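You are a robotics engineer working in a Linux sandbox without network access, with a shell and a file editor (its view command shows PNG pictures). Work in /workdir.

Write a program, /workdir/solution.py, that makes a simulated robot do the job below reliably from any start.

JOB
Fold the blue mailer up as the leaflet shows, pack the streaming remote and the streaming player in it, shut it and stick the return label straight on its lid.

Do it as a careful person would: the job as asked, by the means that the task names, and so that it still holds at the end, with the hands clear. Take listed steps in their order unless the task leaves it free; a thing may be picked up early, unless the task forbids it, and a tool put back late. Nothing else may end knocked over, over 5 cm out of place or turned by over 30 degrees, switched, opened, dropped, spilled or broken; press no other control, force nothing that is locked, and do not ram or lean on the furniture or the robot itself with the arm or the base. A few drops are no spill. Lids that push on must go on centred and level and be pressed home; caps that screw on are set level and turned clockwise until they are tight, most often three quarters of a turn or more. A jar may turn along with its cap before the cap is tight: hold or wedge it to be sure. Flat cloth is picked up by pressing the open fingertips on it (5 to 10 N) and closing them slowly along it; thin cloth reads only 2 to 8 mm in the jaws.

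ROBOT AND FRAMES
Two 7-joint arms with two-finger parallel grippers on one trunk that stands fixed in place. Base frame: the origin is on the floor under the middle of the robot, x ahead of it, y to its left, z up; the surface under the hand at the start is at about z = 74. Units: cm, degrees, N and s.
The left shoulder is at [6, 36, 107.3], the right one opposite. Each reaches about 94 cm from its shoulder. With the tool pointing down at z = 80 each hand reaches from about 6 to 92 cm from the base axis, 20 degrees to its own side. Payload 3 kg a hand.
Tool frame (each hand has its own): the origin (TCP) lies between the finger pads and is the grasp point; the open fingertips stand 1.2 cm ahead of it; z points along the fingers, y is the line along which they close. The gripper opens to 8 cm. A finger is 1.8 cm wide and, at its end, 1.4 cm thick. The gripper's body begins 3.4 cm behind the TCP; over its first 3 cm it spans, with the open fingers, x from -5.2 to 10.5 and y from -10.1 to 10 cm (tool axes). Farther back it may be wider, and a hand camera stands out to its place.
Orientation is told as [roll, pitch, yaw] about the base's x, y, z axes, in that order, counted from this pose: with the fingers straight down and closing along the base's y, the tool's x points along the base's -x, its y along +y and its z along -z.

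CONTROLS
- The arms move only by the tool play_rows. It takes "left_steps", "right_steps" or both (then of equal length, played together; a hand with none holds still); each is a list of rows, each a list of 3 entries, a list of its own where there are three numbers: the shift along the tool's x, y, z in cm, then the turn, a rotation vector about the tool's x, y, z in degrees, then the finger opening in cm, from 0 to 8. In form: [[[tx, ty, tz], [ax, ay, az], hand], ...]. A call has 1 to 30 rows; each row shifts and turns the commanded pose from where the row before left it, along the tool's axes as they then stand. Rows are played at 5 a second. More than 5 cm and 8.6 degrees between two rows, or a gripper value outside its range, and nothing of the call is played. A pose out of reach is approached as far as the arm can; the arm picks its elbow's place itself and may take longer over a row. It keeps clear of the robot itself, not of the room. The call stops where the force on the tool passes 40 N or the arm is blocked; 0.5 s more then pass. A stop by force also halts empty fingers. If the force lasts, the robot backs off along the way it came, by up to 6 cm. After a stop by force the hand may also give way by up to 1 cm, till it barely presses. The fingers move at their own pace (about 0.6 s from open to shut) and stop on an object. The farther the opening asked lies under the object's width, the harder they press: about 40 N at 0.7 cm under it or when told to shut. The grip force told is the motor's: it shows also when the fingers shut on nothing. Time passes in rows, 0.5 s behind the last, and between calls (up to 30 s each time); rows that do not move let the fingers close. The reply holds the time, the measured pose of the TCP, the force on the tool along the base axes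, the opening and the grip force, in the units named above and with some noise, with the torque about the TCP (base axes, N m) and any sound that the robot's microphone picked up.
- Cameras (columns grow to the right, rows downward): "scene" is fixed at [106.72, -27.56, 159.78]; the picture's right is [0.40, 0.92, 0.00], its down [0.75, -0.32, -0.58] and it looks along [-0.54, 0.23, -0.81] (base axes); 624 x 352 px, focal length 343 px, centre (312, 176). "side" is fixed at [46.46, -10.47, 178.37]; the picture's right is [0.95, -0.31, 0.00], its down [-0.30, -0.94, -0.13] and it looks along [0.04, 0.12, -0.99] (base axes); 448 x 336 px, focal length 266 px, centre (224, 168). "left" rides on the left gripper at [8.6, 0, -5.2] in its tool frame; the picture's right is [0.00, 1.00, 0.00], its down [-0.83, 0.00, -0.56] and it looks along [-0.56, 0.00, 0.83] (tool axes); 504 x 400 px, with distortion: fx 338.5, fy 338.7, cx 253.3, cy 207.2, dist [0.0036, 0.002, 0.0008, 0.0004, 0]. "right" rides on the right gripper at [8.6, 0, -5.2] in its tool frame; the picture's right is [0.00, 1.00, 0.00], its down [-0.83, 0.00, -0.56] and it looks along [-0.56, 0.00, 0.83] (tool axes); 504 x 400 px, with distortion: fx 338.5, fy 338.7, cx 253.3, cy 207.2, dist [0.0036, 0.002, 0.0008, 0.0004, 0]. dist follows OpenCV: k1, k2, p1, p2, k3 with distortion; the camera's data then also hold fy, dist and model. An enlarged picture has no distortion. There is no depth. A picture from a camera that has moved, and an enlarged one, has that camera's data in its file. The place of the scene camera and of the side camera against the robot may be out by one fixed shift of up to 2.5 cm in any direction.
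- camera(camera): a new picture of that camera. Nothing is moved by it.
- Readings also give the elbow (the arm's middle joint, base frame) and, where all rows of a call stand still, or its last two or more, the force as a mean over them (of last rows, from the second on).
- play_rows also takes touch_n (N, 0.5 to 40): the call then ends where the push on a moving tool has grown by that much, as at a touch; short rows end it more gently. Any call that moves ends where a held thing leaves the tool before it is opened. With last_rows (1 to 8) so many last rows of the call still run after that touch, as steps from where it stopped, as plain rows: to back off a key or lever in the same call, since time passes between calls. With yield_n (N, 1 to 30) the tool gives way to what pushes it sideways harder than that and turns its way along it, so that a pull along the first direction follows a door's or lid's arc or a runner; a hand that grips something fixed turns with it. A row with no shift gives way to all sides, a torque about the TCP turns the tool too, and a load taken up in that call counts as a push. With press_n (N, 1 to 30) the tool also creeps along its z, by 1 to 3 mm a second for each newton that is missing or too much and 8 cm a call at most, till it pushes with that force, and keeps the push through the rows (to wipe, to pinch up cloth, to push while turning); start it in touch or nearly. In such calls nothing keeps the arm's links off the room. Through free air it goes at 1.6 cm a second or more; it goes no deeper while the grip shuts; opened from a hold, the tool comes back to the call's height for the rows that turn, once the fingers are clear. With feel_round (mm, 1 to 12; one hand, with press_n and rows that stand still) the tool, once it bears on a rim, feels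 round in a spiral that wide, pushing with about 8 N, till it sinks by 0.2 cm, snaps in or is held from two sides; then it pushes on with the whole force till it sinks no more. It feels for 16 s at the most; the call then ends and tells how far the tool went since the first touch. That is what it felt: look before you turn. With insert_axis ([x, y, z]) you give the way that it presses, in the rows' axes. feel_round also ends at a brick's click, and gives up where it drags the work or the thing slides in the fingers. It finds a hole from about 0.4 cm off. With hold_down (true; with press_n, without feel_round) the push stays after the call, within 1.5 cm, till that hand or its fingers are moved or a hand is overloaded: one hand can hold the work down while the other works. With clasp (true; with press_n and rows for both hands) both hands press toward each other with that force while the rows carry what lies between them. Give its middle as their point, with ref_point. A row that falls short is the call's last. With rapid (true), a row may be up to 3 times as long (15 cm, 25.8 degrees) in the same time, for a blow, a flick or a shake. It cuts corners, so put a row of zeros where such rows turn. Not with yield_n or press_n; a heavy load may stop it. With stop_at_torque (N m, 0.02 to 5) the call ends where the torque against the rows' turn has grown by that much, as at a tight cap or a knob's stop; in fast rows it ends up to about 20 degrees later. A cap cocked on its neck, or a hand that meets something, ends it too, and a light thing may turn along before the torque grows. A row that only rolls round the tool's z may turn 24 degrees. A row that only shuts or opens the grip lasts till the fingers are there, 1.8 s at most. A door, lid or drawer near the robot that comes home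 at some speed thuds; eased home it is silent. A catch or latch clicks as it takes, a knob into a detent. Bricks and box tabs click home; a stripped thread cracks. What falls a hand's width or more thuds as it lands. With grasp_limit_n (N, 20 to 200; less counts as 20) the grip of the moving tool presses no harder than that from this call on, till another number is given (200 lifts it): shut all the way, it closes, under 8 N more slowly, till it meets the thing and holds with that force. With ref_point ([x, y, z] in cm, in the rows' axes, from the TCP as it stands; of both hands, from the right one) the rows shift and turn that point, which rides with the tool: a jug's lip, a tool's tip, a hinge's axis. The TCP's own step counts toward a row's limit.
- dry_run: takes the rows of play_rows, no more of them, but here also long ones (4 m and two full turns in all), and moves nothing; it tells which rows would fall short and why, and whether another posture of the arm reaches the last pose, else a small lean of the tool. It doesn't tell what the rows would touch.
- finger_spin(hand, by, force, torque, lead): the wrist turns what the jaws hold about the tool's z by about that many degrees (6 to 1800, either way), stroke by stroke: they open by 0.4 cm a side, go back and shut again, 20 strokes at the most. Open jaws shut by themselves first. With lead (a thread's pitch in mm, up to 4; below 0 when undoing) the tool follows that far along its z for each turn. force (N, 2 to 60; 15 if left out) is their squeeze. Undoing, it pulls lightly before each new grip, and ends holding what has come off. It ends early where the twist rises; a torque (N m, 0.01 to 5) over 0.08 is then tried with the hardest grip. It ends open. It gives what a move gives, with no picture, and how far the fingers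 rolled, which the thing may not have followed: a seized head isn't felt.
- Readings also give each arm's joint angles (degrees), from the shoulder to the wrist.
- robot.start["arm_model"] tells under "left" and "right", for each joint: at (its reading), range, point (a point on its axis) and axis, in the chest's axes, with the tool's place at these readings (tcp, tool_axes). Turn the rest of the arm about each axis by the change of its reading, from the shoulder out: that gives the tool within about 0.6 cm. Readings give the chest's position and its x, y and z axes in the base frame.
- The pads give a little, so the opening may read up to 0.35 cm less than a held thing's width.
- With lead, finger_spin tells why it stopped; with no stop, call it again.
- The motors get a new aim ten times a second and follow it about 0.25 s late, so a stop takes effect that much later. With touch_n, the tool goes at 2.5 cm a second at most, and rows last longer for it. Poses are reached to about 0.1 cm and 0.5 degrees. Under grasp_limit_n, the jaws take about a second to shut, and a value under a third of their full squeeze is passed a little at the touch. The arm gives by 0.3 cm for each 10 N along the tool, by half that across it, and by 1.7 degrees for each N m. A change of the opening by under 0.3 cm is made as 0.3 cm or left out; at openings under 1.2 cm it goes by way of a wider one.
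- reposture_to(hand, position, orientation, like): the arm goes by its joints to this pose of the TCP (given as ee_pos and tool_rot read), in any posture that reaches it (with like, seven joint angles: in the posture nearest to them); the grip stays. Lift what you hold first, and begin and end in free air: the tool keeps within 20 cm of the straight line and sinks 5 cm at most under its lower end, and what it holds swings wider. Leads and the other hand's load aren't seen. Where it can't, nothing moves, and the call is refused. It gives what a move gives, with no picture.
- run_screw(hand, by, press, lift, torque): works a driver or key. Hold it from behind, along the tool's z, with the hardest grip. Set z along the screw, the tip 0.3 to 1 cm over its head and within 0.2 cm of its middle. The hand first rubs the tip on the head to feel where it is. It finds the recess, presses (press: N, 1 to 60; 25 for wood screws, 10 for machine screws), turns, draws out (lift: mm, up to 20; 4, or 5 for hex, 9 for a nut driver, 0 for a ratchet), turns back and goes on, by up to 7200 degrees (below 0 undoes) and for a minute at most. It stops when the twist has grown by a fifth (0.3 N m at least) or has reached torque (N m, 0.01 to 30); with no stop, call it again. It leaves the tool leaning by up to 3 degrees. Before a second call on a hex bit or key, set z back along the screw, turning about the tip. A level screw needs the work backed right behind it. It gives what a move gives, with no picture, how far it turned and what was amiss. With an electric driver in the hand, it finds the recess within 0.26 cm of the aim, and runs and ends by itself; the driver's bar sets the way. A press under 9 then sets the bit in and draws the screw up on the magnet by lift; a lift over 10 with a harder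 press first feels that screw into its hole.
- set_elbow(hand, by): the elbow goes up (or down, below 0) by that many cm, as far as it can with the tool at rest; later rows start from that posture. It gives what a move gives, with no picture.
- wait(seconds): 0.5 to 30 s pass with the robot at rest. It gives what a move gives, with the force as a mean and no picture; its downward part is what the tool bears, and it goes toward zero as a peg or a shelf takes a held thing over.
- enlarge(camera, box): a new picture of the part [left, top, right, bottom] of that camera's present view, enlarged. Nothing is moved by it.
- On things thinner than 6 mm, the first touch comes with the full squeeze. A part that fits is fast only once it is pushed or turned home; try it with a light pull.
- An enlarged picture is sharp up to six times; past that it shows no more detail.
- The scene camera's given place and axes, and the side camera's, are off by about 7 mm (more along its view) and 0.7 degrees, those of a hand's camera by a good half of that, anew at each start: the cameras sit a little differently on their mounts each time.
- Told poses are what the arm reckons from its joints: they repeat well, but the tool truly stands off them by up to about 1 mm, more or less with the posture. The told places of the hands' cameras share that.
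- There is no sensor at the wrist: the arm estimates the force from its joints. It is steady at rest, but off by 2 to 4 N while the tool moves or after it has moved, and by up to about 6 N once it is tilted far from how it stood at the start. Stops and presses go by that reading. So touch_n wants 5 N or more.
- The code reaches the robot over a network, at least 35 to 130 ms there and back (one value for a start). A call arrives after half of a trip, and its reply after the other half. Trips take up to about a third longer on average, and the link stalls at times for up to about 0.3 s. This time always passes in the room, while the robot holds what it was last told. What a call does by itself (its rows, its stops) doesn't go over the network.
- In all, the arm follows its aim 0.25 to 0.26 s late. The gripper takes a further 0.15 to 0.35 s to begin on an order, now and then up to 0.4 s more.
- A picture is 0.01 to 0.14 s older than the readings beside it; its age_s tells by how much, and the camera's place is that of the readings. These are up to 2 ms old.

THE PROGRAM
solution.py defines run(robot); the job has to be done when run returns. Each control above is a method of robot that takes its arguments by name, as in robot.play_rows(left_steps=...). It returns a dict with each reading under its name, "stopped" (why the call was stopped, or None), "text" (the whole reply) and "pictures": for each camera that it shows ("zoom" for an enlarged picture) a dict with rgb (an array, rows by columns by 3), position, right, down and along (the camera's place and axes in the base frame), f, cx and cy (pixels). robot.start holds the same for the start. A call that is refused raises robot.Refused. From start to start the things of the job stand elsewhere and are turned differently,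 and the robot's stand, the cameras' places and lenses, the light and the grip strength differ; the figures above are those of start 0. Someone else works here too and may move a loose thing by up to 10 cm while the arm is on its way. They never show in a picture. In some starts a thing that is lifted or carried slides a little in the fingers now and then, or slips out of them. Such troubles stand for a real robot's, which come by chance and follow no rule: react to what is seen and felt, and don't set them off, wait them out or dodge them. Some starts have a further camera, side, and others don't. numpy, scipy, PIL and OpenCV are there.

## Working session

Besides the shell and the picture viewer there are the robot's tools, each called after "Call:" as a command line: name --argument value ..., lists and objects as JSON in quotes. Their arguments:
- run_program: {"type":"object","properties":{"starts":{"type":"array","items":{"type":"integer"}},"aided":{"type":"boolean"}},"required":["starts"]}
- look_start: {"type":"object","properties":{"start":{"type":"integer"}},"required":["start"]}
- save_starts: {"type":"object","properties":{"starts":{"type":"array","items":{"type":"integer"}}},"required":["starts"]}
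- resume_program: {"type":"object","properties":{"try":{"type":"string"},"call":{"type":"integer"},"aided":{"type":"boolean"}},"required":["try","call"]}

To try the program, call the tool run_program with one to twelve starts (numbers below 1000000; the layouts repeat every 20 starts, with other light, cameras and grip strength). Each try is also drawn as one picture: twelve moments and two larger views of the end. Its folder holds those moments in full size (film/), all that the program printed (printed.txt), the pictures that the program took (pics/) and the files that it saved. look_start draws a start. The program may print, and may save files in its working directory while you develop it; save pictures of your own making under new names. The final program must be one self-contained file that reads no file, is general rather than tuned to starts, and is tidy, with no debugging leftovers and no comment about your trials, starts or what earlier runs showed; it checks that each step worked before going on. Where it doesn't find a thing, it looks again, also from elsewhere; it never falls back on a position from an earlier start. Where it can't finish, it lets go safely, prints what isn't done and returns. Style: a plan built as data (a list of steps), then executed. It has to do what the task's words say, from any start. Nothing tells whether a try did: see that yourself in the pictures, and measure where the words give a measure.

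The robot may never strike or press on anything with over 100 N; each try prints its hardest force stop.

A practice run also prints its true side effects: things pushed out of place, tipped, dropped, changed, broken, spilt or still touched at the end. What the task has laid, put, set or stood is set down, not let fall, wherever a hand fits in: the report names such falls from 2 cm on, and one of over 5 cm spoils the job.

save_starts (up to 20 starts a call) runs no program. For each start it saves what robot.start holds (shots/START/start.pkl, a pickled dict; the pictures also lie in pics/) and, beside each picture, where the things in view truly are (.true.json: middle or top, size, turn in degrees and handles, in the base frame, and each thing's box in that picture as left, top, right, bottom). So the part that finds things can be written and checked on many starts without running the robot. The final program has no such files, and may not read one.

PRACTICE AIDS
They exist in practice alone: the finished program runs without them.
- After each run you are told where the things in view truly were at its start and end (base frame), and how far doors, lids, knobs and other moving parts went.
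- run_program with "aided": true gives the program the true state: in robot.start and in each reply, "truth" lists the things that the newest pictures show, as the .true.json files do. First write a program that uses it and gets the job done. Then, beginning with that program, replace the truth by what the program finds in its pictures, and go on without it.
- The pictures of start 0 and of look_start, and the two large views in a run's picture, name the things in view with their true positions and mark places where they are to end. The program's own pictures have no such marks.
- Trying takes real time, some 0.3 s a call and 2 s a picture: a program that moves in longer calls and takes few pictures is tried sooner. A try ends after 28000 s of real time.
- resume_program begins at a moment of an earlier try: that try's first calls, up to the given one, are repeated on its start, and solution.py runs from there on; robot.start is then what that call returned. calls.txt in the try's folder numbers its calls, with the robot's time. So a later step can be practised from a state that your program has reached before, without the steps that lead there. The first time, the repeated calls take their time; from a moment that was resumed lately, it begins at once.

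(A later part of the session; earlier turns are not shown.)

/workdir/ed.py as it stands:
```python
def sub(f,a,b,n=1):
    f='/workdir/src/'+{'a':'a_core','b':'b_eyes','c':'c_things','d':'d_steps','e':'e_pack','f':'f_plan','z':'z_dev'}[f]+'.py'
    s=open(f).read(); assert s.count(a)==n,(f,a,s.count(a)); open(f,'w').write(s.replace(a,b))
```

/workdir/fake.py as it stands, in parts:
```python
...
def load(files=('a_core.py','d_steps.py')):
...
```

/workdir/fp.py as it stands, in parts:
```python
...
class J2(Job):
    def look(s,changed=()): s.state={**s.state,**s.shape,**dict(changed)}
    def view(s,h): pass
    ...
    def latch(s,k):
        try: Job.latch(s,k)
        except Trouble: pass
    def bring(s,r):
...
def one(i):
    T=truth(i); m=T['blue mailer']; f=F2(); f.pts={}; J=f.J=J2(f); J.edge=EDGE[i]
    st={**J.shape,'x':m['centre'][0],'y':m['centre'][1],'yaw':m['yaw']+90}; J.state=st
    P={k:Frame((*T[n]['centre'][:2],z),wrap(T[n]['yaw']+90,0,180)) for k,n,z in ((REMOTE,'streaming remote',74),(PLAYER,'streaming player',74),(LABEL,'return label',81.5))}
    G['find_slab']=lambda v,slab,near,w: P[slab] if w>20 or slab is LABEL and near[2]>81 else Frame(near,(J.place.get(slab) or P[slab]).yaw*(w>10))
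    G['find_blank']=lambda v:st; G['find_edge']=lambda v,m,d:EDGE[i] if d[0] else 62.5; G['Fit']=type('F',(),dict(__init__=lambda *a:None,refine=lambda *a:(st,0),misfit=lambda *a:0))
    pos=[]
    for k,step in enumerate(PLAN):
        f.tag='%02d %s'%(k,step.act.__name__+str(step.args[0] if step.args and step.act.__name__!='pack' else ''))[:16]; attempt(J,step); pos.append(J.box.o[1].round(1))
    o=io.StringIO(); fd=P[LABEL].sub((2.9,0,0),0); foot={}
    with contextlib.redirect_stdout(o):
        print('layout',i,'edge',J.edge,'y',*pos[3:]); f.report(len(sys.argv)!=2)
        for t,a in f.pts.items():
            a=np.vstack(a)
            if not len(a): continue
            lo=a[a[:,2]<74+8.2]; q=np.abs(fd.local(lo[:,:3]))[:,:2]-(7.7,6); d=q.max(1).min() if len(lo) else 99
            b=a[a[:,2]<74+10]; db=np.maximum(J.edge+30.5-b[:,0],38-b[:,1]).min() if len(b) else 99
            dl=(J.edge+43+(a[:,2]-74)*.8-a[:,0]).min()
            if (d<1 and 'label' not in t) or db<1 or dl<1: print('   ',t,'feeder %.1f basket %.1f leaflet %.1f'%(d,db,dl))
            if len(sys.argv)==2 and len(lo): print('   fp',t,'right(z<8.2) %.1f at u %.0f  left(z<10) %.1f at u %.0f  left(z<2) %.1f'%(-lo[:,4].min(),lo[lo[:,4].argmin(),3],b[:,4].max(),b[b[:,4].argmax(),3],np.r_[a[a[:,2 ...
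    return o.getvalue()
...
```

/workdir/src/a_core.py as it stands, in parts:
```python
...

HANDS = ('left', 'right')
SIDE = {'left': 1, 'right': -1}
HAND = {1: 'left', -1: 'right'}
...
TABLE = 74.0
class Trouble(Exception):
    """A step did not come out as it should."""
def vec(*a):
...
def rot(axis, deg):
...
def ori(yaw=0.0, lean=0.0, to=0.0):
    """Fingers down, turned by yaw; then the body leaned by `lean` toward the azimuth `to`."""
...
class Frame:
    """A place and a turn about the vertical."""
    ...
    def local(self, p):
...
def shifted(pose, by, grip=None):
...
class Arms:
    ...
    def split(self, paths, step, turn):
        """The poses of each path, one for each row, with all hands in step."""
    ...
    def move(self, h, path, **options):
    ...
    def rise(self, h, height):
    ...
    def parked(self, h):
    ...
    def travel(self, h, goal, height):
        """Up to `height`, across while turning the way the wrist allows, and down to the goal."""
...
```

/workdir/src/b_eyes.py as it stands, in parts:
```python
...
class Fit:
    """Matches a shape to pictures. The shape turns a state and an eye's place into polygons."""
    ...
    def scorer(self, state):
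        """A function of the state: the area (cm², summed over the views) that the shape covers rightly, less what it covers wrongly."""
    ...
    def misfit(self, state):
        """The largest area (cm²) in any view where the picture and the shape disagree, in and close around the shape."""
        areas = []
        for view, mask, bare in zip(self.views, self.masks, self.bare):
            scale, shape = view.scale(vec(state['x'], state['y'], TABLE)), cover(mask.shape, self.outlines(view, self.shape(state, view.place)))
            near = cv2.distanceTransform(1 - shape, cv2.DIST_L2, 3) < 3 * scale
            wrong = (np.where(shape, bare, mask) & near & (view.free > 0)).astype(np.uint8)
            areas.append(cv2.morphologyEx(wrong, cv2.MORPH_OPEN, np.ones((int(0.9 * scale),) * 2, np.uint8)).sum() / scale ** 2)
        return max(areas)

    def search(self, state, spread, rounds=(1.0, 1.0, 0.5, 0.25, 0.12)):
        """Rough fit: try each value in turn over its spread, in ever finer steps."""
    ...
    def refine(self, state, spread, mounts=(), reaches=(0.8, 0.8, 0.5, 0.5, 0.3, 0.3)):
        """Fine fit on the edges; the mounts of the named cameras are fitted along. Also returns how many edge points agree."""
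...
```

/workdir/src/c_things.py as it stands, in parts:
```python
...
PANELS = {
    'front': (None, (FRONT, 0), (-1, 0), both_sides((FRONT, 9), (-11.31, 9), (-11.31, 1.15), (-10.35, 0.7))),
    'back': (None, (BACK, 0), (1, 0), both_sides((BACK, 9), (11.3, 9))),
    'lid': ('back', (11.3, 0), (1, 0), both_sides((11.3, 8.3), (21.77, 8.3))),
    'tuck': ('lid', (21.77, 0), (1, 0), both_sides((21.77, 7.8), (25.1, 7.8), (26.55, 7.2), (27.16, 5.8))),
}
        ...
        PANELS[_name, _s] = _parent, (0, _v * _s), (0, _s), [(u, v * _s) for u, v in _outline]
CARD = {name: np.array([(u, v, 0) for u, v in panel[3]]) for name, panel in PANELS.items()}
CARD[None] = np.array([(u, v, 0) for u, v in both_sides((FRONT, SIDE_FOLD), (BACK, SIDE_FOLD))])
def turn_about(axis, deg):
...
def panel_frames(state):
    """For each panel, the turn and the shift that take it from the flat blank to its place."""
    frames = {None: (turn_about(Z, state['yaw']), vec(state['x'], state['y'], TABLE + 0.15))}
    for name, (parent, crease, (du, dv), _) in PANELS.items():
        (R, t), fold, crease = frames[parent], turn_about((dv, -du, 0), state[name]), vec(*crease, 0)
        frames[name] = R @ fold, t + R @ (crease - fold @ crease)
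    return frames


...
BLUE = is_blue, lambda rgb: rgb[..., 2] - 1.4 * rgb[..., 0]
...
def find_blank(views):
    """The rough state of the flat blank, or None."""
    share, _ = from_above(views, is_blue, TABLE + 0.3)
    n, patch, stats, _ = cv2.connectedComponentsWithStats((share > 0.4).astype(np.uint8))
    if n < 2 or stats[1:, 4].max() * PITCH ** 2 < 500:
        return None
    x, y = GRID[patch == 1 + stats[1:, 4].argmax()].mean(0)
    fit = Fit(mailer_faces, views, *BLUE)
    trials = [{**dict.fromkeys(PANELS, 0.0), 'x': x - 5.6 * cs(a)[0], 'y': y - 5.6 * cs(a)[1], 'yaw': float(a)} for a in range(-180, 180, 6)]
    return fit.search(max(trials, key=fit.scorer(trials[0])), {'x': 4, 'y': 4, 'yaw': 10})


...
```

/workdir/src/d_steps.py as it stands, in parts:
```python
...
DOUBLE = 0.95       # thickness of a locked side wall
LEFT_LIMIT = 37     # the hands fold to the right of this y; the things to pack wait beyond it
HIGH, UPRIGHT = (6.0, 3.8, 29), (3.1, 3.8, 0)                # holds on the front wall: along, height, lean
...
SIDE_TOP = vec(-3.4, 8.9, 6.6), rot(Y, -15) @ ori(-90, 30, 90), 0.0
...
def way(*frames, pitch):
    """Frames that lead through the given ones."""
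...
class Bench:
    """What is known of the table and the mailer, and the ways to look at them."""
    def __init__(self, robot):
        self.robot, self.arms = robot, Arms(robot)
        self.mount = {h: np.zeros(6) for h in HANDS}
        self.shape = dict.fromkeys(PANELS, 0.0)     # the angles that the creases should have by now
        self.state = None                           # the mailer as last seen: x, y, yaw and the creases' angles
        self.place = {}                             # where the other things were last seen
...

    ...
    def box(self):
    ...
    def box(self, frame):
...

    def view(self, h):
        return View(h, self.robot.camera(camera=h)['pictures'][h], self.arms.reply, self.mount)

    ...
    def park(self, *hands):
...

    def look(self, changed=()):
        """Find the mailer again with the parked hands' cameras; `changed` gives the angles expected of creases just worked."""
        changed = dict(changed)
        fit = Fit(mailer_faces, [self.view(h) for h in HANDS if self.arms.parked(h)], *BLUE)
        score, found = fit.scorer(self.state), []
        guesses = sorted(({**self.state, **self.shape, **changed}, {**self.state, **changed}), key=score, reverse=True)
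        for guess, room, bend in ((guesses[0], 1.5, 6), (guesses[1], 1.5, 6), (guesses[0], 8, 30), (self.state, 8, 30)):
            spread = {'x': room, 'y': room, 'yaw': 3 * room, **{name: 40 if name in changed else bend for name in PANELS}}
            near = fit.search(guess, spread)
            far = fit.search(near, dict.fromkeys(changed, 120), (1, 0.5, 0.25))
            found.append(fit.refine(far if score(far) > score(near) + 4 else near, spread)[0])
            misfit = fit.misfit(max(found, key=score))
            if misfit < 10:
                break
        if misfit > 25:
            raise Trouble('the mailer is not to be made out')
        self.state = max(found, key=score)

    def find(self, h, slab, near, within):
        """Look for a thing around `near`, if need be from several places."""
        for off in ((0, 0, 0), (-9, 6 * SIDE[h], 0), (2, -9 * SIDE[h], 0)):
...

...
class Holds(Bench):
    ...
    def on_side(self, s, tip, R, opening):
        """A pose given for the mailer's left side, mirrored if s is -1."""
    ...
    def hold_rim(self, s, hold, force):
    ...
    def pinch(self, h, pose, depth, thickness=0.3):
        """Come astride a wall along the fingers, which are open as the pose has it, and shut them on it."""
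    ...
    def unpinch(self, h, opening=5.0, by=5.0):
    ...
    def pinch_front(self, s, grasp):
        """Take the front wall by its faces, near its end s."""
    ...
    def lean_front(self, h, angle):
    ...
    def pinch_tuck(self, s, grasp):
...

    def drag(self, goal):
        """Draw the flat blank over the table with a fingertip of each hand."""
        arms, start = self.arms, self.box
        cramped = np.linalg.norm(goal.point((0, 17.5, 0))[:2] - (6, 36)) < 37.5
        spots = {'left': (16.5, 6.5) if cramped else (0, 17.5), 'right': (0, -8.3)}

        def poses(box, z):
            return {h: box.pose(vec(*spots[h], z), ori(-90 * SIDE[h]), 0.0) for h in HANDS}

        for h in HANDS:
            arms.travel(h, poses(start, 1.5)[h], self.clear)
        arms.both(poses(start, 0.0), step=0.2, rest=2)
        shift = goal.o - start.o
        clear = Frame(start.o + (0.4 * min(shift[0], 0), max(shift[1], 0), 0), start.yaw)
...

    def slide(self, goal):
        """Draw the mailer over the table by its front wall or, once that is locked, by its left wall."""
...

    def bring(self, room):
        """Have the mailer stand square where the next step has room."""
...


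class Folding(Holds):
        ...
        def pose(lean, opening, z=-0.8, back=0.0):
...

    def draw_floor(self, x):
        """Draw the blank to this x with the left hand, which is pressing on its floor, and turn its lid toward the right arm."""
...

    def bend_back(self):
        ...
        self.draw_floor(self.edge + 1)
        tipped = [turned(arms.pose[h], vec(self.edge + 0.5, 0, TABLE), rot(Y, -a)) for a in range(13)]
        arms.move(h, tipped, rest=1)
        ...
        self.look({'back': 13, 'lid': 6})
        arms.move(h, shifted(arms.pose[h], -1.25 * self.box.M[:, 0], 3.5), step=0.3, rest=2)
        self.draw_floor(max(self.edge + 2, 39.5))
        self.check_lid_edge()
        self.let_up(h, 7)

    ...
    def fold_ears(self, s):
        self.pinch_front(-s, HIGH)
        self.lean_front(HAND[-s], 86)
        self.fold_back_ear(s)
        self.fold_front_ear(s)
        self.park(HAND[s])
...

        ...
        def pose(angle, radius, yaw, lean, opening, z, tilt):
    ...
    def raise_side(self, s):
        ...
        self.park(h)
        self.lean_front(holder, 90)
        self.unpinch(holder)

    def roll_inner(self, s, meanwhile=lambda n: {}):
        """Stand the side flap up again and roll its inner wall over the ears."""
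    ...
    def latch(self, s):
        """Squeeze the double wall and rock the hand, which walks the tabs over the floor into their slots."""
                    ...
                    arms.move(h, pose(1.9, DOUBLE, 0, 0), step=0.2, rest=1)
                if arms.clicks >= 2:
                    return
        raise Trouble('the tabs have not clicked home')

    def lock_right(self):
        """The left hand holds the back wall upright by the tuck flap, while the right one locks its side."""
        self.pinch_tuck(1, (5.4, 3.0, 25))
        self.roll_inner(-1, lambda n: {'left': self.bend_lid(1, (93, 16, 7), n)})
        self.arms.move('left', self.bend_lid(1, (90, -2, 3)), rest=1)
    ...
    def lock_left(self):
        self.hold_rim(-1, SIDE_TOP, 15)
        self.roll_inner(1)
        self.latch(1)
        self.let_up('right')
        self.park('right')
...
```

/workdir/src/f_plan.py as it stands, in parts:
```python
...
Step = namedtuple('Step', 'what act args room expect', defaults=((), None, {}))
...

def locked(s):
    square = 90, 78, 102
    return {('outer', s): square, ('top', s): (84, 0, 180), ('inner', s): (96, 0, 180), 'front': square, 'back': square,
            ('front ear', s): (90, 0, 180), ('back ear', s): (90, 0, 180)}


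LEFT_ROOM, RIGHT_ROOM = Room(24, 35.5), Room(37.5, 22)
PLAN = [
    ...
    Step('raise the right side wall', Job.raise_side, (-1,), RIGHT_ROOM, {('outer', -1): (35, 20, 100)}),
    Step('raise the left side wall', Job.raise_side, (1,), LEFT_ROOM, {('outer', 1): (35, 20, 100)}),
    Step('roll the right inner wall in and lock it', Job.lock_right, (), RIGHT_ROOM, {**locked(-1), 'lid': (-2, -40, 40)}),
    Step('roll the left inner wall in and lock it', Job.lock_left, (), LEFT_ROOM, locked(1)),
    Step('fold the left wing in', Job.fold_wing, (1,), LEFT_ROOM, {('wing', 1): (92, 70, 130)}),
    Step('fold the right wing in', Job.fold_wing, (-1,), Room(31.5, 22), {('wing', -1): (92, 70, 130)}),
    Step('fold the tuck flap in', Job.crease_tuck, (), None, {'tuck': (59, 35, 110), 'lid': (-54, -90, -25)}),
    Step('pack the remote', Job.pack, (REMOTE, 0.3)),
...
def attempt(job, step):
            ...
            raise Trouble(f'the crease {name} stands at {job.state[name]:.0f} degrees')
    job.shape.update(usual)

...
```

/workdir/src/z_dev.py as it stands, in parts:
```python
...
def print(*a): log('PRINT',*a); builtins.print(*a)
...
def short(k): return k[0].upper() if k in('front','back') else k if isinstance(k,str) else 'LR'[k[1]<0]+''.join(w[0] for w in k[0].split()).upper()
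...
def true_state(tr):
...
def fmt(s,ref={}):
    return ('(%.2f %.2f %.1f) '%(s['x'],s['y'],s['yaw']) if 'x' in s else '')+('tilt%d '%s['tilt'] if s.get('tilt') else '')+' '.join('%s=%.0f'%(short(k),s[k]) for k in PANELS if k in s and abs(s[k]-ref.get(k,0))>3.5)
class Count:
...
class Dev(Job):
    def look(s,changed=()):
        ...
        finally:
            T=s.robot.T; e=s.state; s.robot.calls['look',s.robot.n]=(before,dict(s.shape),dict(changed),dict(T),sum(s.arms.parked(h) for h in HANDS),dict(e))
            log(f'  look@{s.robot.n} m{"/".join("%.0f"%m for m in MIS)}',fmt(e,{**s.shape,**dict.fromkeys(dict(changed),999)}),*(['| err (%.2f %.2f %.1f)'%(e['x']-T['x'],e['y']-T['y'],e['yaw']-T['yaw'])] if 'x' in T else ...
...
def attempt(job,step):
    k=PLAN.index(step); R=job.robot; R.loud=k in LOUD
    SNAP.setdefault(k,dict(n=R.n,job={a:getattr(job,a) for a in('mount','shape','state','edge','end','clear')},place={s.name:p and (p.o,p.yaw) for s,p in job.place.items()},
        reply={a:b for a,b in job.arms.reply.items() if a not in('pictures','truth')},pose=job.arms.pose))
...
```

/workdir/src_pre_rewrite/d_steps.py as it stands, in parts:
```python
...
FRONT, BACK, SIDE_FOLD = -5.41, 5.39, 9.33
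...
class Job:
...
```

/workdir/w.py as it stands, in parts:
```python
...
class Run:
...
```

View /workdir/v/a.png

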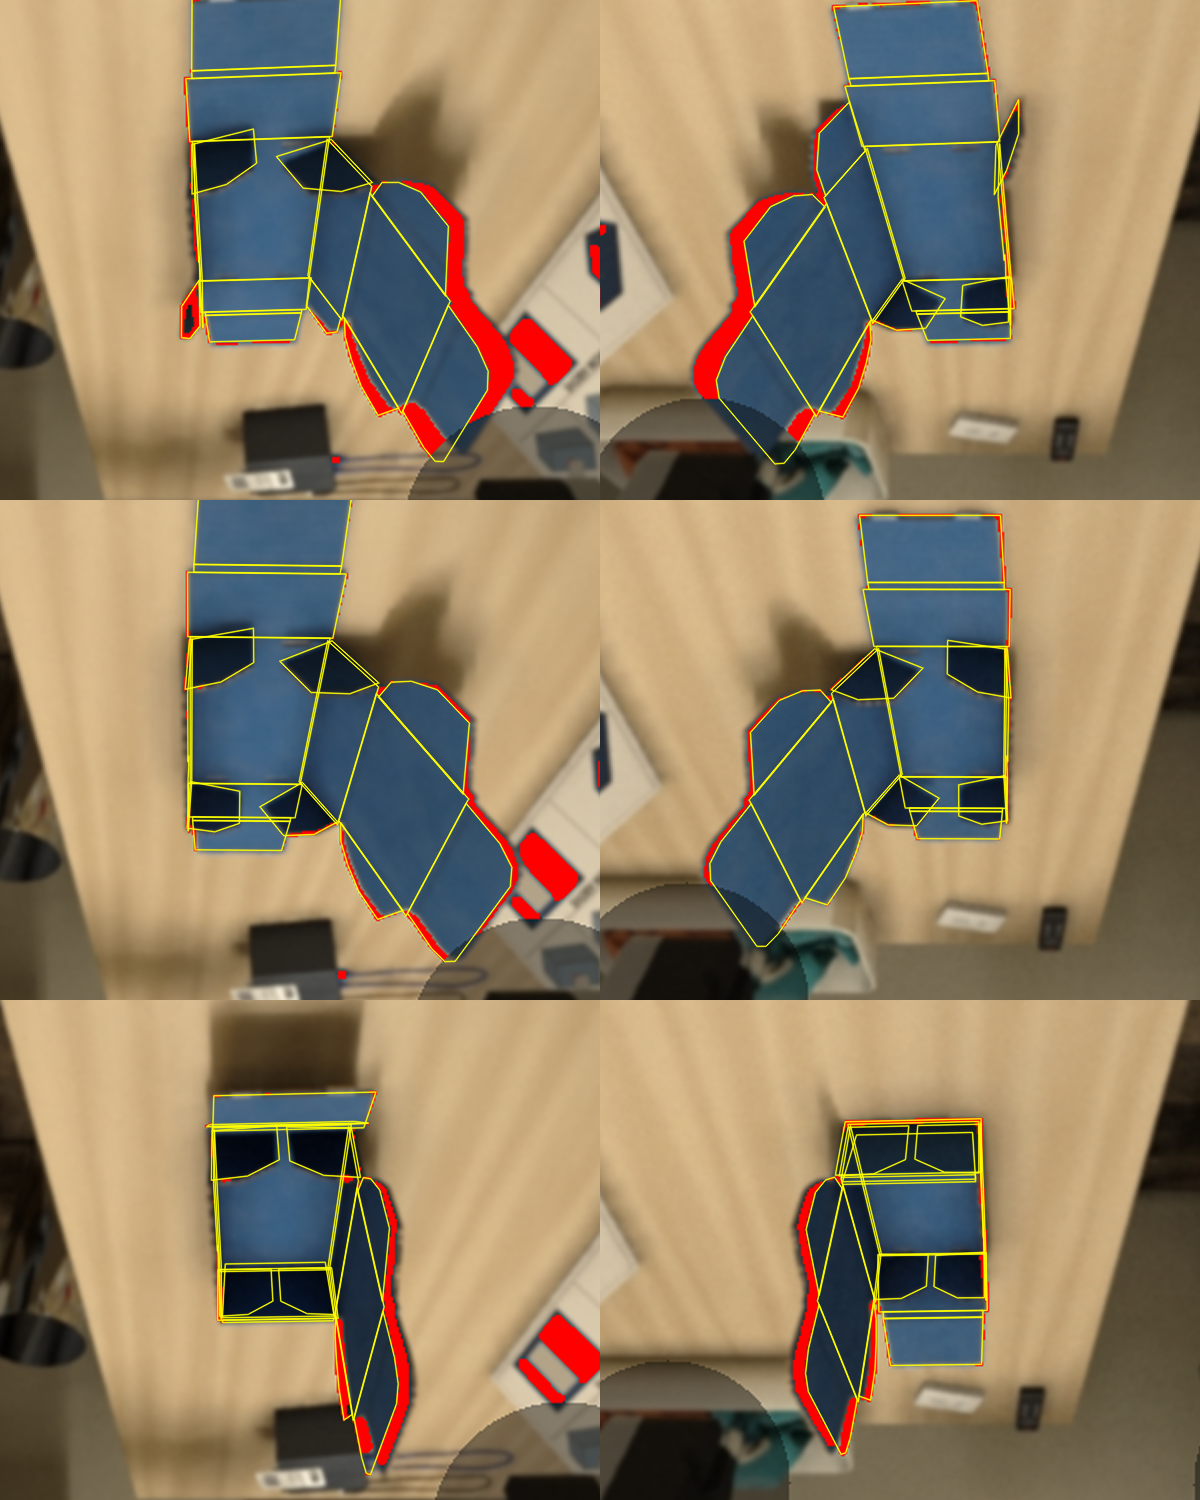

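```bash
cd /workdir && cat > /tmp/p.py <<'E'
from ed import sub
# vision: tilt, bounds, connected misfit
sub('c','''    frames = {None: (turn_about(Z, state['yaw']), vec(state['x'], state['y'], TABLE + 0.15))}
''','''    R, rock, heel = turn_about(Z, state['yaw']), turn_about(Y, state['tilt']), vec(BACK, 0, 0)
    frames = {None: (R @ rock, vec(state['x'], state['y'], TABLE + 0.15) + R @ (heel - rock @ heel))}
''')
sub('c','''CARD = {name''','''FLAT = dict.fromkeys([*PANELS, 'tilt'], 0.0)        # the creases' angles, and how far the floor has rocked up about its back
CARD = {name''')
sub('c','''{**dict.fromkeys(PANELS, 0.0), 'x': x''','''{**FLAT, 'x': x''')
sub('d','''        self.shape = dict.fromkeys(PANELS, 0.0)     # the angles that the creases should have by now
''','''        self.shape = dict(FLAT)                     # the angles that the creases should have by now
        self.fixed = {'tilt': 0.0}                  # those that cannot change
''')
sub('b','''            wrong = (np.where(shape, bare, mask) & near''','''            patch = cv2.connectedComponents(mask.astype(np.uint8))[1]
            joined = mask & np.isin(patch, patch[shape > 0])
            wrong = (np.where(shape, bare, joined) & near''')
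sub('d',open('/workdir/src/d_steps.py').read().partition('    def look(')[2].partition('    def find(')[0],'''self, changed=()):
        """Find the mailer again with the parked hands' cameras; `changed` gives the angles expected of creases just worked."""
        changed = {name: angle for name, angle in dict(changed).items() if name not in self.fixed}
        fit = Fit(mailer_faces, [self.view(h) for h in HANDS if self.arms.parked(h)], *BLUE)
        score, found = fit.scorer(self.state), []
        before = {**self.state, **self.fixed}
        guesses = sorted(({**before, **self.shape, **changed, **self.fixed}, {**before, **changed}), key=score, reverse=True)
        for guess, room, bend in ((guesses[0], 1.5, 8), (guesses[0], 6, 25), (guesses[1], 14, 25), (before, 14, 25)):
            spread = {'x': room, 'y': room, 'yaw': 2.5 * room, **{name: 40 if name in changed else bend for name in FLAT if name not in self.fixed}}
            near = fit.search(guess, spread)
            far = max([{**near, name: a} for name in changed for a in np.linspace(before[name], changed[name], 9)] + [near], key=score)
            found.append(fit.refine(far if score(far) > score(near) + 4 else near, spread)[0])
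            misfit = fit.misfit(max(found, key=score))
            if misfit < 6:
                break
        if misfit > 25:
            raise Trouble('the mailer is not to be made out')
        self.state = max(found, key=score)

''')
E
PYTHONPATH=.:$PYTHONPATH python3 /tmp/p.py
cat > reg.py <<'E'
"regression of look() over saved runs"
from w import *
import os
from multiprocessing import Pool
os.environ['OMP_NUM_THREADS']='1'; cv2.setNumThreads(1)
def lockd(s): return {('outer',s):90,('top',s):80,('inner',s):100,('front ear',s):90,('back ear',s):90}
def one(a):
    r,n=a; R=Run(r); C=pickle.load(open(R.d+'/calls.pkl','rb')); rec=C['look',n]
    before,shape,changed,T,k,e=rec[:6]; before={'tilt':0.,**before}; shape={'tilt':0.,**shape}
    m=max(x for x in C if isinstance(x,int) and x<=n); T={**true_state(C[m][2]['truth'])[0],**T} if 'truth' in C[m][2] else T
    if len(rec)>6: fixed=rec[6]
    else:
        fixed={} if (T.get('tilt',0)>3) else {'tilt':0.}
        for s in (1,-1):
            if T.get(('inner',s),0)>80 or shape['inner',s]>80 or changed.get(('inner',s),0)>80 and '085' not in r or r=='086_start12' and n>396 and s<0: fixed.update(lockd(s))
        if ('outer',1) in fixed and ('outer',-1) in fixed: fixed.update(front=89,back=88)
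    J=Bench.__new__(Bench); vs={v.name:v for v in R.before(n,k)}; J.state,J.shape,J.fixed=before,shape,fixed; J.view=lambda h:vs[h]
    J.arms=type('A',(),{'parked':lambda s,h:h in vs})(); t=time.time(); M=[]
    def mis(s,st): M.append(_m(s,st)); return M[-1]
    Fit.misfit=mis
    try: J.look(changed); bad=''
    except Trouble: bad='FAIL'
    e=J.state; err=[e[k]-T[k] for k in('x','y','yaw')] if 'x' in T else [0,0,0]
    off=['%s%+.0f'%(short(k),e[k]-T[k]) for k in FLAT if k in T and abs(e[k]-T[k])>(5 if isinstance(k,str) else 9)]
    flag=bad or off or max(abs(err[0]),abs(err[1]),abs(err[2])/4)>.25 or len(M)>1
    return (f'{r} {n} k{k} m{"/".join("%.0f"%m for m in M)} {time.time()-t:.0f}s {bad} (%.2f %.2f %.1f) '%tuple(err)+' '.join(off)) if flag else time.time()-t
_m=Fit.misfit
if __name__=='__main__':
    jobs=[]
    for r in sys.argv[1:]:
        if ':' in r: jobs+=[(r.split(':')[0],int(n)) for n in r.split(':')[1].split(',')]
        else: jobs+=[(r,k[1]) for k in pickle.load(open(glob.glob(f'/workdir/runs/{r}*')[0]+'/calls.pkl','rb')) if isinstance(k,tuple)]
    out=Pool(2).map(one,jobs,1); ok=[o for o in out if not isinstance(o,str)]
    print(*[o for o in out if isinstance(o,str)],sep='\n'); print(len(ok),'fine, mean time %.1f'%np.mean(ok or [0]))
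E
time python3 reg.py 084_start12 086_start12 086_start17 083_start17
```

```text
084_start12 198 k2 m6/6/6/7 6s  (0.10 -0.04 -0.2) LFE+14
084_start12 238 k2 m1 2s  (0.08 -0.03 0.3) LFE-9
084_start12 427 k2 m5 1s  (0.16 0.12 0.6) RW-18
084_start12 429 k2 m9/9/9/9 2s  (0.15 0.09 0.6) RW+110
084_start12 436 k2 m8/8/8/8 2s  (0.11 -0.05 0.6) RW+114
084_start12 443 k2 m8/8/8/8 3s  (0.11 0.04 -0.1) RW+115
086_start12 155 k2 m6 1s  (-0.05 -0.04 0.6) tuck-13
086_start12 200 k2 m6 1s  (0.04 -0.00 -0.1) LFE+12 RFE+12
086_start12 202 k2 m6 1s  (0.04 0.01 -0.1) LFE+12 RFE+12
086_start12 220 k2 m5 1s  (0.07 -0.04 -0.2) RFE+23
086_start12 346 k2 m0 1s  (0.01 0.04 0.2) LO-15 LT+11 LI+21
086_start12 396 k2 m0 1s  (0.01 -0.09 0.2) LO-17 LT+10 LI+25
086_start17 163 k2 m385/0 3s  (-0.17 -0.02 -0.2) 
086_start17 165 k2 m381/0 3s  (-0.17 -0.02 -0.2) 
48 fine, mean time 1.2
real	0m47.527s
user	1m32.364s
sys	0m0.534s
```

```bash
cd /workdir && cat > /tmp/p.py <<'E'
from ed import sub
sub('a',"""HANDS = (""","""cv2.setNumThreads(1)

HANDS = (""")
sub('d',"""        self.fixed = {'tilt': 0.0}                  # those that cannot change
""","""        self.locked = {}                            # those that the locked walls hold fast
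""")
sub('d',open('/workdir/src/d_steps.py').read().partition('    def look(')[2].partition('    def find(')[0],'''self, changed=()):
        """Find the mailer again with the parked hands' cameras; `changed` gives the angles expected of creases just worked."""
        fit = Fit(mailer_faces, [self.view(h) for h in HANDS if self.arms.parked(h)], *BLUE)
        rocks = len(fit.views) == 2 and self.shape['back'] < 30 < self.shape['front']      # the lid outweighs the floor
        fixed = {**self.locked, **({} if rocks else {'tilt': 0.0})}
        changed = {name: angle for name, angle in {'tilt': self.state['back'], **dict(changed)}.items() if name not in fixed}
        score, found, before = fit.scorer(self.state), [], {**self.state, **fixed}
        guesses = sorted(({**before, **self.shape, **changed, **fixed}, {**before, **changed}), key=score, reverse=True)
        for guess, room, bend in ((guesses[0], 1.5, 8), (guesses[0], 6, 25), (guesses[1], 14, 25), (before, 14, 25)):
            spread = {'x': room, 'y': room, 'yaw': 2.5 * room, **{name: 40 if name in changed else bend for name in FLAT if name not in fixed}}
            near = fit.search(guess, spread)
            far = max([{**near, name: a} for name in changed for a in np.linspace(self.shape[name], changed[name], 9)] + [near], key=score)
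            found.append(fit.refine(far if score(far) > score(near) + 4 else near, spread)[0])
            misfit = fit.misfit(max(found, key=score))
            if misfit < 7:
                break
        if misfit > 25:
            raise Trouble('the mailer is not to be made out')
        self.state = max(found, key=score)

''')
sub('d',open('/workdir/src/d_steps.py').read().partition('    def slide(')[2].partition('    def bring(')[0],'''self, goal):
        """Draw the mailer over the table by a locked side wall, or else by its front wall."""
        arms, start, s = self.arms, self.box, -1 if self.is_locked(-1) and not self.is_locked(1) else 1
        if self.is_locked(s):
            self.pinch(HAND[s], self.on_side(s, vec(-2.6, 8.95, 4.2), rot(Y, -25) @ ori(), 5.0), 4.5, DOUBLE)
        else:
            self.pinch_front(s, UPRIGHT)
        tip, R, _ = arms.pose[HAND[s]]
        arms.move(HAND[s], [f.pose(start.local(tip), start.M.T @ R, 0.0) for f in way(start, goal, pitch=0.7)], rest=1, again=1)
        self.box = goal
        self.unpinch(HAND[s])

''')
sub('d','''    def view(self, h):''','''    def is_locked(self, s):
        return ('outer', s) in self.locked

    def view(self, h):''')
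sub('d',open('/workdir/src/d_steps.py').read().partition('    def draw_floor(')[2].partition('        tipped = ')[0],'''self, x, u, opening):
        """Press on the floor at `u` with the left hand, draw the blank to this x and turn its lid toward the right arm."""
        arms, h = self.arms, 'left'
        for _ in range(7):
            start, (tip, R, _) = self.box, arms.pose[h]
            if np.linalg.norm(start.local(tip) - (u, -3, 0)) > 1.2:
                tip, R, _ = press = start.pose(vec(u, -3, -0.05), ori(-90), opening)
                arms.rise(h, TABLE + 3)
                arms.travel(h, shifted(press, 3 * Z), self.clear if arms.parked(h) else TABLE)
                arms.move(h, press, step=0.25, rest=1)
            goal = Frame((np.clip(x, start.o[0] - 8, start.o[0] + 6), start.o[1], TABLE), -9)
            arms.move(h, [f.pose(start.local(tip), start.M.T @ R, opening) for f in way(start, goal, pitch=0.4)], rest=1, again=2)
            self.box = goal
            self.look()
            if abs(self.state['x'] - x) < 0.4:
                return

    def bend_back(self):
        """Tip the blank over the table's edge so that the lid rises, get under it and bend it up."""
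        arms, h = self.arms, 'left'
        self.draw_floor(self.edge + 1, 0, 6.0)
''')
sub('d','''        arms.move(h, shifted(arms.pose[h], -1.25 * self.box.M[:, 0], 3.5), step=0.3, rest=2)
        self.draw_floor(max(self.edge + 2, 39.5))
''','''        self.draw_floor(max(self.edge + 2, 39.5), -1.4, 3.0)
''')
sub('d','''        self.pinch_front(-s, HIGH)
        self.lean_front(holder, 80)
''','''        self.pinch_front(-s, HIGH)
        if not self.is_locked(-s):
            self.lean_front(holder, 80)
''')
sub('d','''        self.lean_front(holder, 90)
        self.unpinch(holder)
''','''        if not self.is_locked(-s):
            self.lean_front(holder, 90)
        self.unpinch(holder)
''')
sub('d','''                if arms.clicks >= 2:
                    return
''','''                if arms.clicks >= 2:
                    self.locked.update({(name, s): angle for name, angle in LOCKED.items()})
                    return
''')
sub('d','''        self.pinch_tuck(1, (5.4, 3.0, 25))
''','''        if self.is_locked(-1):
            return
        self.pinch_tuck(1, (5.4, 3.0, 25))
''')
sub('d','''        self.hold_rim(-1, SIDE_TOP, 15)
        self.roll_inner(1)
        self.latch(1)
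''','''        if self.is_locked(1):
            return
        self.hold_rim(-1, SIDE_TOP, 15)
        self.roll_inner(1)
        self.latch(1)
        self.locked.update(front=90.0, back=90.0)
''')
sub('d','''LEFT_LIMIT = 37 ''','''LOCKED = {'outer': 90.0, 'top': 80.0, 'inner': 100.0, 'front ear': 90.0, 'back ear': 90.0}
LEFT_LIMIT = 37 ''')
sub('f','''def locked(s):
    square = 90, 78, 102
    return {('outer', s): square, ('top', s): (84, 0, 180), ('inner', s): (96, 0, 180), 'front': square, 'back': square,
            ('front ear', s): (90, 0, 180), ('back ear', s): (90, 0, 180)}


''','')
sub('f','''    Step('raise the left side wall', Job.raise_side, (1,), LEFT_ROOM, {('outer', 1): (35, 20, 100)}),
    Step('roll the right inner wall in and lock it', Job.lock_right, (), RIGHT_ROOM, {**locked(-1), 'lid': (-2, -40, 40)}),
    Step('roll the left inner wall in and lock it', Job.lock_left, (), LEFT_ROOM, locked(1)),
''','''    Step('roll the right inner wall in and lock it', Job.lock_right, (), RIGHT_ROOM,
         {'front': (86, 72, 102), 'back': (84, 72, 102), 'lid': (0, -40, 40)}),
    Step('raise the left side wall', Job.raise_side, (1,), LEFT_ROOM, {('outer', 1): (35, 20, 100)}),
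    Step('roll the left inner wall in and lock it', Job.lock_left, (), LEFT_ROOM, {'lid': (0, -40, 40)}),
''')
sub('f','''    job.shape.update(usual)''','''    job.shape.update(usual, **{})
    job.shape.update(job.locked)'''.replace(", **{}",""))
sub('z',"('mount','shape','state','edge','end','clear')","('mount','shape','locked','state','edge','end','clear')")
sub('z',"for k in PANELS if k in s and abs(s[k]-ref.get(k,0))>3.5)","for k in FLAT if k in s and k!='tilt' and abs(s[k]-ref.get(k,0))>3.5)")
sub('z',"if s.get('tilt') else '')+' '","if abs(s.get('tilt',0))>.9 else '')+' '")
sub('z',"sum(s.arms.parked(h) for h in HANDS),dict(e))","sum(s.arms.parked(h) for h in HANDS),dict(e),dict(s.locked))")
E
PYTHONPATH=.:$PYTHONPATH python3 /tmp/p.py
sed -i "s/fixed={} if (T.get('tilt',0)>3) else {'tilt':0.}/fixed={}/; s/J.shape,J.fixed/J.shape,J.locked/" reg.py
sed -i "s/st={\*\*J.shape,'x'/st={**J.shape,'x'/; s/def look(s,changed=()): s.state={\*\*s.state,\*\*s.shape,\*\*dict(changed)}/def look(s,changed=()): s.state={**s.state,**s.shape,**dict(changed),**s.locked}/" fp.py
python3 - <<'E'
s=open('/workdir/fp.py').read()
s=s.replace("""        try: Job.latch(s,k)
        except Trouble: pass""","""        s.arms.clicks=2; Job.latch(s,k)""")
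open('/workdir/fp.py','w').write(s)
E
time python3 reg.py 084_start12 086_start12 086_start17 083_start17; python3 hc.py 9 3 | grep -v "^1[5-9]\|^2[0-9]\|latch\|roll_inner"
```

```text
084_start12 198 k2 m6 1s  (0.10 -0.04 -0.2) LFE+10 RFE+10
084_start12 238 k2 m1 1s  (0.08 -0.03 0.3) LFE-9
084_start12 427 k2 m9/4 1s  (0.17 0.14 0.1) 
086_start12 200 k2 m6 1s  (0.04 -0.00 -0.1) LFE+12 RFE+12
086_start12 202 k2 m6 1s  (0.04 0.01 -0.1) LFE+12 RFE+12
086_start12 220 k2 m5 1s  (0.07 -0.04 -0.2) RFE+23
086_start12 346 k2 m0 1s  (0.01 0.04 0.2) LO-15 LT+11 LI+21
086_start12 396 k2 m0 1s  (0.01 -0.09 0.2) LO-17 LT+10 LI+25
086_start17 163 k2 m326/0 3s  (-0.17 -0.02 -0.2) 
086_start17 165 k2 m380/0 3s  (-0.18 -0.02 -0.2) 
52 fine, mean time 1.1
layout 3 edge 40.5 y 4.0 4.0 4.0 4.0 4.0 17.5 17.5 17.5 4.0 4.0 4.0 11.5 11.5 11.5 11.5 11.5 11.5 11.5 11.5 11.5
!!bring up         gap 16.6 box/hand1    err 0.1 margin   3 l7 own  13 low  5.2 hand2
!!13 fold_wing1    gap  5.6 hand2/hand2  err 0.5 margin  16 r6 own  20 low  5.8 cam

09 raise_side-1 raise_side:982 r  | before 3.9 palm ('inner', -1) | after -0.3 palm ('inner', -1)
10 lock_right unpinch:753 r  | before -0.5 palm ('inner', -1) | after -0.5 palm ('inner', -1)
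10 lock_right unpinch:754 r  | before -0.2 palm ('inner', -1) | after -0.2 palm ('inner', -1)
11 raise_side1 raise_side:982 l  | before 3.8 body ('wing', 1) | after -0.3 palm ('inner', 1)
12 lock_left let_up:739 r let_up | before -0.0 f+ ('outer', -1) | after -0.0 f+ ('outer', -1)
12 lock_left unpinch:753 l  | before -0.5 palm ('inner', 1) | after -0.5 palm ('inner', 1)
12 lock_left unpinch:754 l  | before -0.2 palm ('inner', 1) | after -0.2 palm ('inner', 1)
13 fold_wing1 fold_wing:1073 l  | before -1.9 body ('wing', 1) | after -0.8 palm ('wing', 1)
13 fold_wing1 fold_wing:1074 l  | before -1.9 body ('wing', 1) | after -0.8 palm ('wing', 1)
13 fold_wing1 park:187 l rise | before 0.8 f+ ('wing', 1) | after 5.4 f- ('wing', 1)
13 fold_wing1 let_up:739 r let_up | before -0.1 f- ('top', -1) | after -0.1 f- ('top', -1)
14 fold_wing-1 fold_wing:1073 r  | before -1.9 body ('wing', -1) | after -0.8 palm ('wing', -1)
14 fold_wing-1 fold_wing:1074 r  | before -1.9 body ('wing', -1) | after -0.8 palm ('wing', -1)
14 fold_wing-1 park:187 r rise | before 0.8 f- ('wing', -1) | after 5.4 f+ ('wing', -1)
14 fold_wing-1 let_up:739 l let_up | before -0.1 f+ ('top', 1) | after -0.1 f+ ('top', 1)
real	0m39.085s
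user	1m15.501s
sys	0m0.529s
```

```bash
cd /workdir && cat > /tmp/p.py <<'E'
from ed import sub
sub('a',"""> 100:
            self.park(h, height)
""","""> 100:
            height = max(height, TABLE + 26)
            self.park(h, height)
""")
E
PYTHONPATH=.:$PYTHONPATH python3 /tmp/p.py; ./mk
```

```text
(no output)
```

Call:
run_program --starts '[12,17]' --aided true

```text
start 12: the program ran to its end; ended at 1281 s after 547 calls; force stops 1, the hardest at 40 N; side effects: none; picture: runs/087_start12/film.png
truly, at the start (base frame, cm): blue mailer middle [55.3, -5.3, 74.1], turned -87.0 degrees; streaming remote middle [47.3, 25.4, 74.8], turned -68.0 degrees; blue mailer inside top [55.7, -5.3, 74.3], turned -87.0 degrees; streaming player middle [65.1, 24.0, 74.8], turned -109.0 degrees; return label middle [59.4, -44.0, 81.5], turned -78.0 degrees; blue mailer right inner wall middle [56.2, -24.1, 74.1], turned to 0.0 degrees (shut 90.0, open 0.0); blue mailer right wall top middle [56.1, -20.9, 74.1], turned to 0.0 degrees (shut 90.0, open 0.0); blue mailer right outer wall middle [55.9, -17.6, 74.1], turned to -0.0 degrees (shut 90.0, open 0.0); blue mailer right front ear middle [47.7, -17.1, 74.1], turned to -0.0 degrees (shut 90.0, open 0.0); blue mailer right back ear middle [64.1, -16.3, 74.1], turned to 0.0 degrees (shut 90.0, open 0.0); label feeder middle [63.4, -43.1, 77.7], turned -78.0 degrees; blue mailer front wall middle [47.0, -5.8, 74.1], turned to 0.0 degrees (shut 90.0, open 0.0); blue mailer right lid wing middle [72.4, -14.8, 74.1], turned to 0.0 degrees (shut 90.0, open 0.0); blue mailer left inner wall middle [54.3, 13.5, 74.1], turned to 0.0 degrees (shut 90.0, open 0.0); blue mailer back wall middle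 [63.6, -4.9, 74.1], turned to -0.0 degrees (shut 90.0, open 0.0); blue mailer left wall top middle [54.5, 10.2, 74.1], turned to 0.0 degrees (shut 90.0, open 0.0)
truly, at the end (base frame, cm): blue mailer middle [55.1, -1.2, 74.1], turned -90.0 degrees; streaming remote middle [54.3, -0.8, 75.1], turned -1.0 degrees; blue mailer inside top [55.5, -1.2, 74.3], turned -90.0 degrees; streaming player middle [54.4, 1.9, 76.7], turned -177.0 degrees; return label middle [59.4, -44.0, 81.5], turned -78.0 degrees; label feeder middle [63.4, -43.1, 77.7], turned -78.0 degrees; bottom letter boxes door middle [69.7, -70.6, 107.0], turned to 0.0 degrees (shut 0.0, open 105.0); blue mailer right wall top middle [55.0, -10.3, 80.0], turned to 93.6 degrees (shut 90.0, open 0.0); blue mailer left wall top middle [55.1, 7.8, 80.1], turned to 89.6 degrees (shut 90.0, open 0.0); blue mailer right outer wall middle [55.0, -10.6, 77.1], turned to 89.5 degrees (shut 90.0, open 0.0); blue mailer right lid wing middle [55.0, -9.4, 77.7], turned to 92.2 degrees (shut 90.0, open 0.0); blue mailer right inner wall middle [55.0, -9.9, 77.1], turned to 85.7 degrees (shut 90.0, open 0.0); blue mailer right back ear middle [58.0, -10.3, 76.9], turned to 89.5 degrees (shut 90.0, open 0.0); teal t-shirt middle [78.0, 43.3, 78.1], its own corners (two of the hem, then the upper outer ends) [[84.4, 43.3, 74.6], [78.3, 43.1, 74.6], [74.5, 52.7, 74.6], [83.0, 35.2, 74.6]], the middle of its top edge [70.4, 46.2, 75.1], 18% lying open
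truly, parts that move: blue mailer right inner wall turns from 90 (shut) to 0 (open) degrees: 0 at the start, 0 to 114.4 on the way, 85.7 at the end; blue mailer right wall top turns from 90 (shut) to 0 (open) degrees: 0 at the start, 0 to 94.9 on the way, 93.6 at the end; blue mailer right outer wall turns from 90 (shut) to 0 (open) degrees: -0 at the start, -0 to 93.4 on the way, 89.5 at the end; blue mailer right front ear turns from 90 (shut) to 0 (open) degrees: -0 at the start, -38.8 to 147.9 on the way, 89.5 at the end; blue mailer right back ear turns from 90 (shut) to 0 (open) degrees: 0 at the start, -1.3 to 167 on the way, 89.5 at the end; blue mailer front wall turns from 90 (shut) to 0 (open) degrees: 0 at the start, 0 to 153.2 on the way, 89.2 at the end; blue mailer right lid wing turns from 90 (shut) to 0 (open) degrees: 0 at the start, -4.9 to 172 on the way, 92.2 at the end; blue mailer left inner wall turns from 90 (shut) to 0 (open) degrees: 0 at the start, 0 to 107.5 on the way, 89.7 at the end
tuck the lid in: the crease lid stands at 27 degrees
press the lid home: the crease lid stands at 119 degrees
press the lid home: the crease lid stands at 84 degrees
press the lid home: dev: skipped
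press the lid home: dev: skipped
Not done: press the lid home; lay the label on the lid; press the label on

start 17: the program ran to its end; ended at 248 s after 121 calls; force stops 2, the hardest at 40 N; side effects: none; picture: runs/087_start17/film.png
truly, at the start (base frame, cm): blue mailer middle [43.7, -13.6, 74.2], turned -36.0 degrees; streaming remote middle [38.3, 25.6, 74.8], turned -79.0 degrees; blue mailer inside top [43.9, -13.2, 74.3], turned -36.0 degrees; streaming player middle [52.9, 30.4, 74.8], turned 9.0 degrees; return label middle [42.5, -34.2, 81.5], turned -107.0 degrees; label feeder middle [46.4, -35.4, 77.7], turned -107.0 degrees; blue mailer right front ear middle [48.1, -26.9, 74.2], turned to -0.0 degrees (shut 90.0, open 0.0); blue mailer left lid wing middle [44.9, 6.0, 74.2], turned to 0.0 degrees (shut 90.0, open 0.0); blue mailer right outer wall middle [53.7, -20.7, 74.2], turned to -0.0 degrees (shut 90.0, open 0.0); blue mailer tuck flap middle [57.8, 6.3, 74.1], turned to 0.0 degrees (shut 90.0, open 0.0); blue mailer right wall top middle [56.4, -22.6, 74.2], turned to 0.0 degrees (shut 90.0, open 0.0); blue mailer right inner wall middle [59.0, -24.5, 74.2], turned to 0.0 degrees (shut 90.0, open 0.0); blue mailer front wall middle [38.8, -20.3, 74.2], turned to 0.0 degrees (shut 90.0, open 0.0); blue mailer lid middle [53.3, -0.1, 74.2], turned to 0.0 degrees (shut 90.0, open 0.0); blue mailer right back ear middle [57.7, -13.5, 74.2], turned to -0.0 degrees (shut 90.0, open 0.0); blue mailer left back ear middle [39.2, -0.3, 74.2], turned to 0.0 degrees (shut 90.0, open 0.0)
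truly, at the end (base frame, cm): blue mailer middle [36.3, -2.0, 74.2], turned -87.0 degrees; streaming remote middle [37.5, 52.9, 74.8], turned 0.0 degrees; blue mailer inside top [36.7, -2.0, 74.3], turned -87.0 degrees; streaming player middle [44.1, 44.1, 74.8], turned 9.0 degrees; return label middle [42.5, -34.2, 81.5], turned -107.0 degrees; bottom letter boxes door middle [59.7, -65.6, 107.0], turned to 0.0 degrees (shut 0.0, open 105.0); label feeder middle [46.4, -35.4, 77.7], turned -107.0 degrees; teal t-shirt middle [67.9, 48.3, 78.1], its own corners (two of the hem, then the upper outer ends) [[74.4, 48.3, 74.6], [68.3, 48.1, 74.6], [64.5, 57.7, 74.6], [73.0, 40.2, 74.6]], the middle of its top edge [60.4, 51.2, 75.1], 18% lying open; network plug middle [61.6, -48.8, 74.6], turned 90.0 degrees; network plug middle [61.6, -53.2, 74.6], turned 90.0 degrees; blue mailer right inner wall middle [37.3, -20.8, 74.2], turned to 0.0 degrees (shut 90.0, open 0.0); blue mailer right wall top middle [37.1, -17.6, 74.2], turned to 0.0 degrees (shut 90.0, open 0.0); blue mailer right back ear middle [45.1, -13.0, 74.2], turned to 0.1 degrees (shut 90.0, open 0.0)
truly, parts that move: blue mailer right front ear turns from 90 (shut) to 0 (open) degrees: -0 at the start, -0 to -0 on the way, 0 at the end; blue mailer left lid wing turns from 90 (shut) to 0 (open) degrees: 0 at the start, 0 to 0.1 on the way, 0.1 at the end; blue mailer right outer wall turns from 90 (shut) to 0 (open) degrees: -0 at the start, -0 to 0.1 on the way, 0 at the end; blue mailer tuck flap turns from 90 (shut) to 0 (open) degrees: 0 at the start, 0 to 0 on the way, 0 at the end; blue mailer right wall top turns from 90 (shut) to 0 (open) degrees: 0 at the start, 0 to 0 on the way, 0 at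 the end; blue mailer right inner wall turns from 90 (shut) to 0 (open) degrees: 0 at the start, 0 to 0 on the way, 0 at the end; blue mailer front wall turns from 90 (shut) to 0 (open) degrees: 0 at the start, 0 to 76.6 on the way, 40.7 at the end; blue mailer lid turns from 90 (shut) to 0 (open) degrees: 0 at the start, 0 to 0 on the way, 0 at the end
raise the front wall: stopped in row 14 (right hand): the force on the tool passed its limit at 40 N (the readings are from after the stop); the commanded pose is now the measured one
raise the front wall: stopped in row 4 (left hand): the force on the tool passed its limit at 40 N (the readings are from after the stop); the commanded pose is now the measured one
raise the front wall: dev: skipped
raise the front wall: dev: skipped
Not done: raise the front wall; bend the back wall; raise the back wall; crease the front wall; fold the left ears in; fold the right ears in; raise the right side wall; roll the right inner wall in and lock it; raise the left side wall; roll the left inner wall in and lock it; fold the left wing in; fold the right wing in; fold the tuck flap in; pack the remote; pack the player; bring the lid over; tuck the lid in; press the lid home; lay the label on the lid; press the label on
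```

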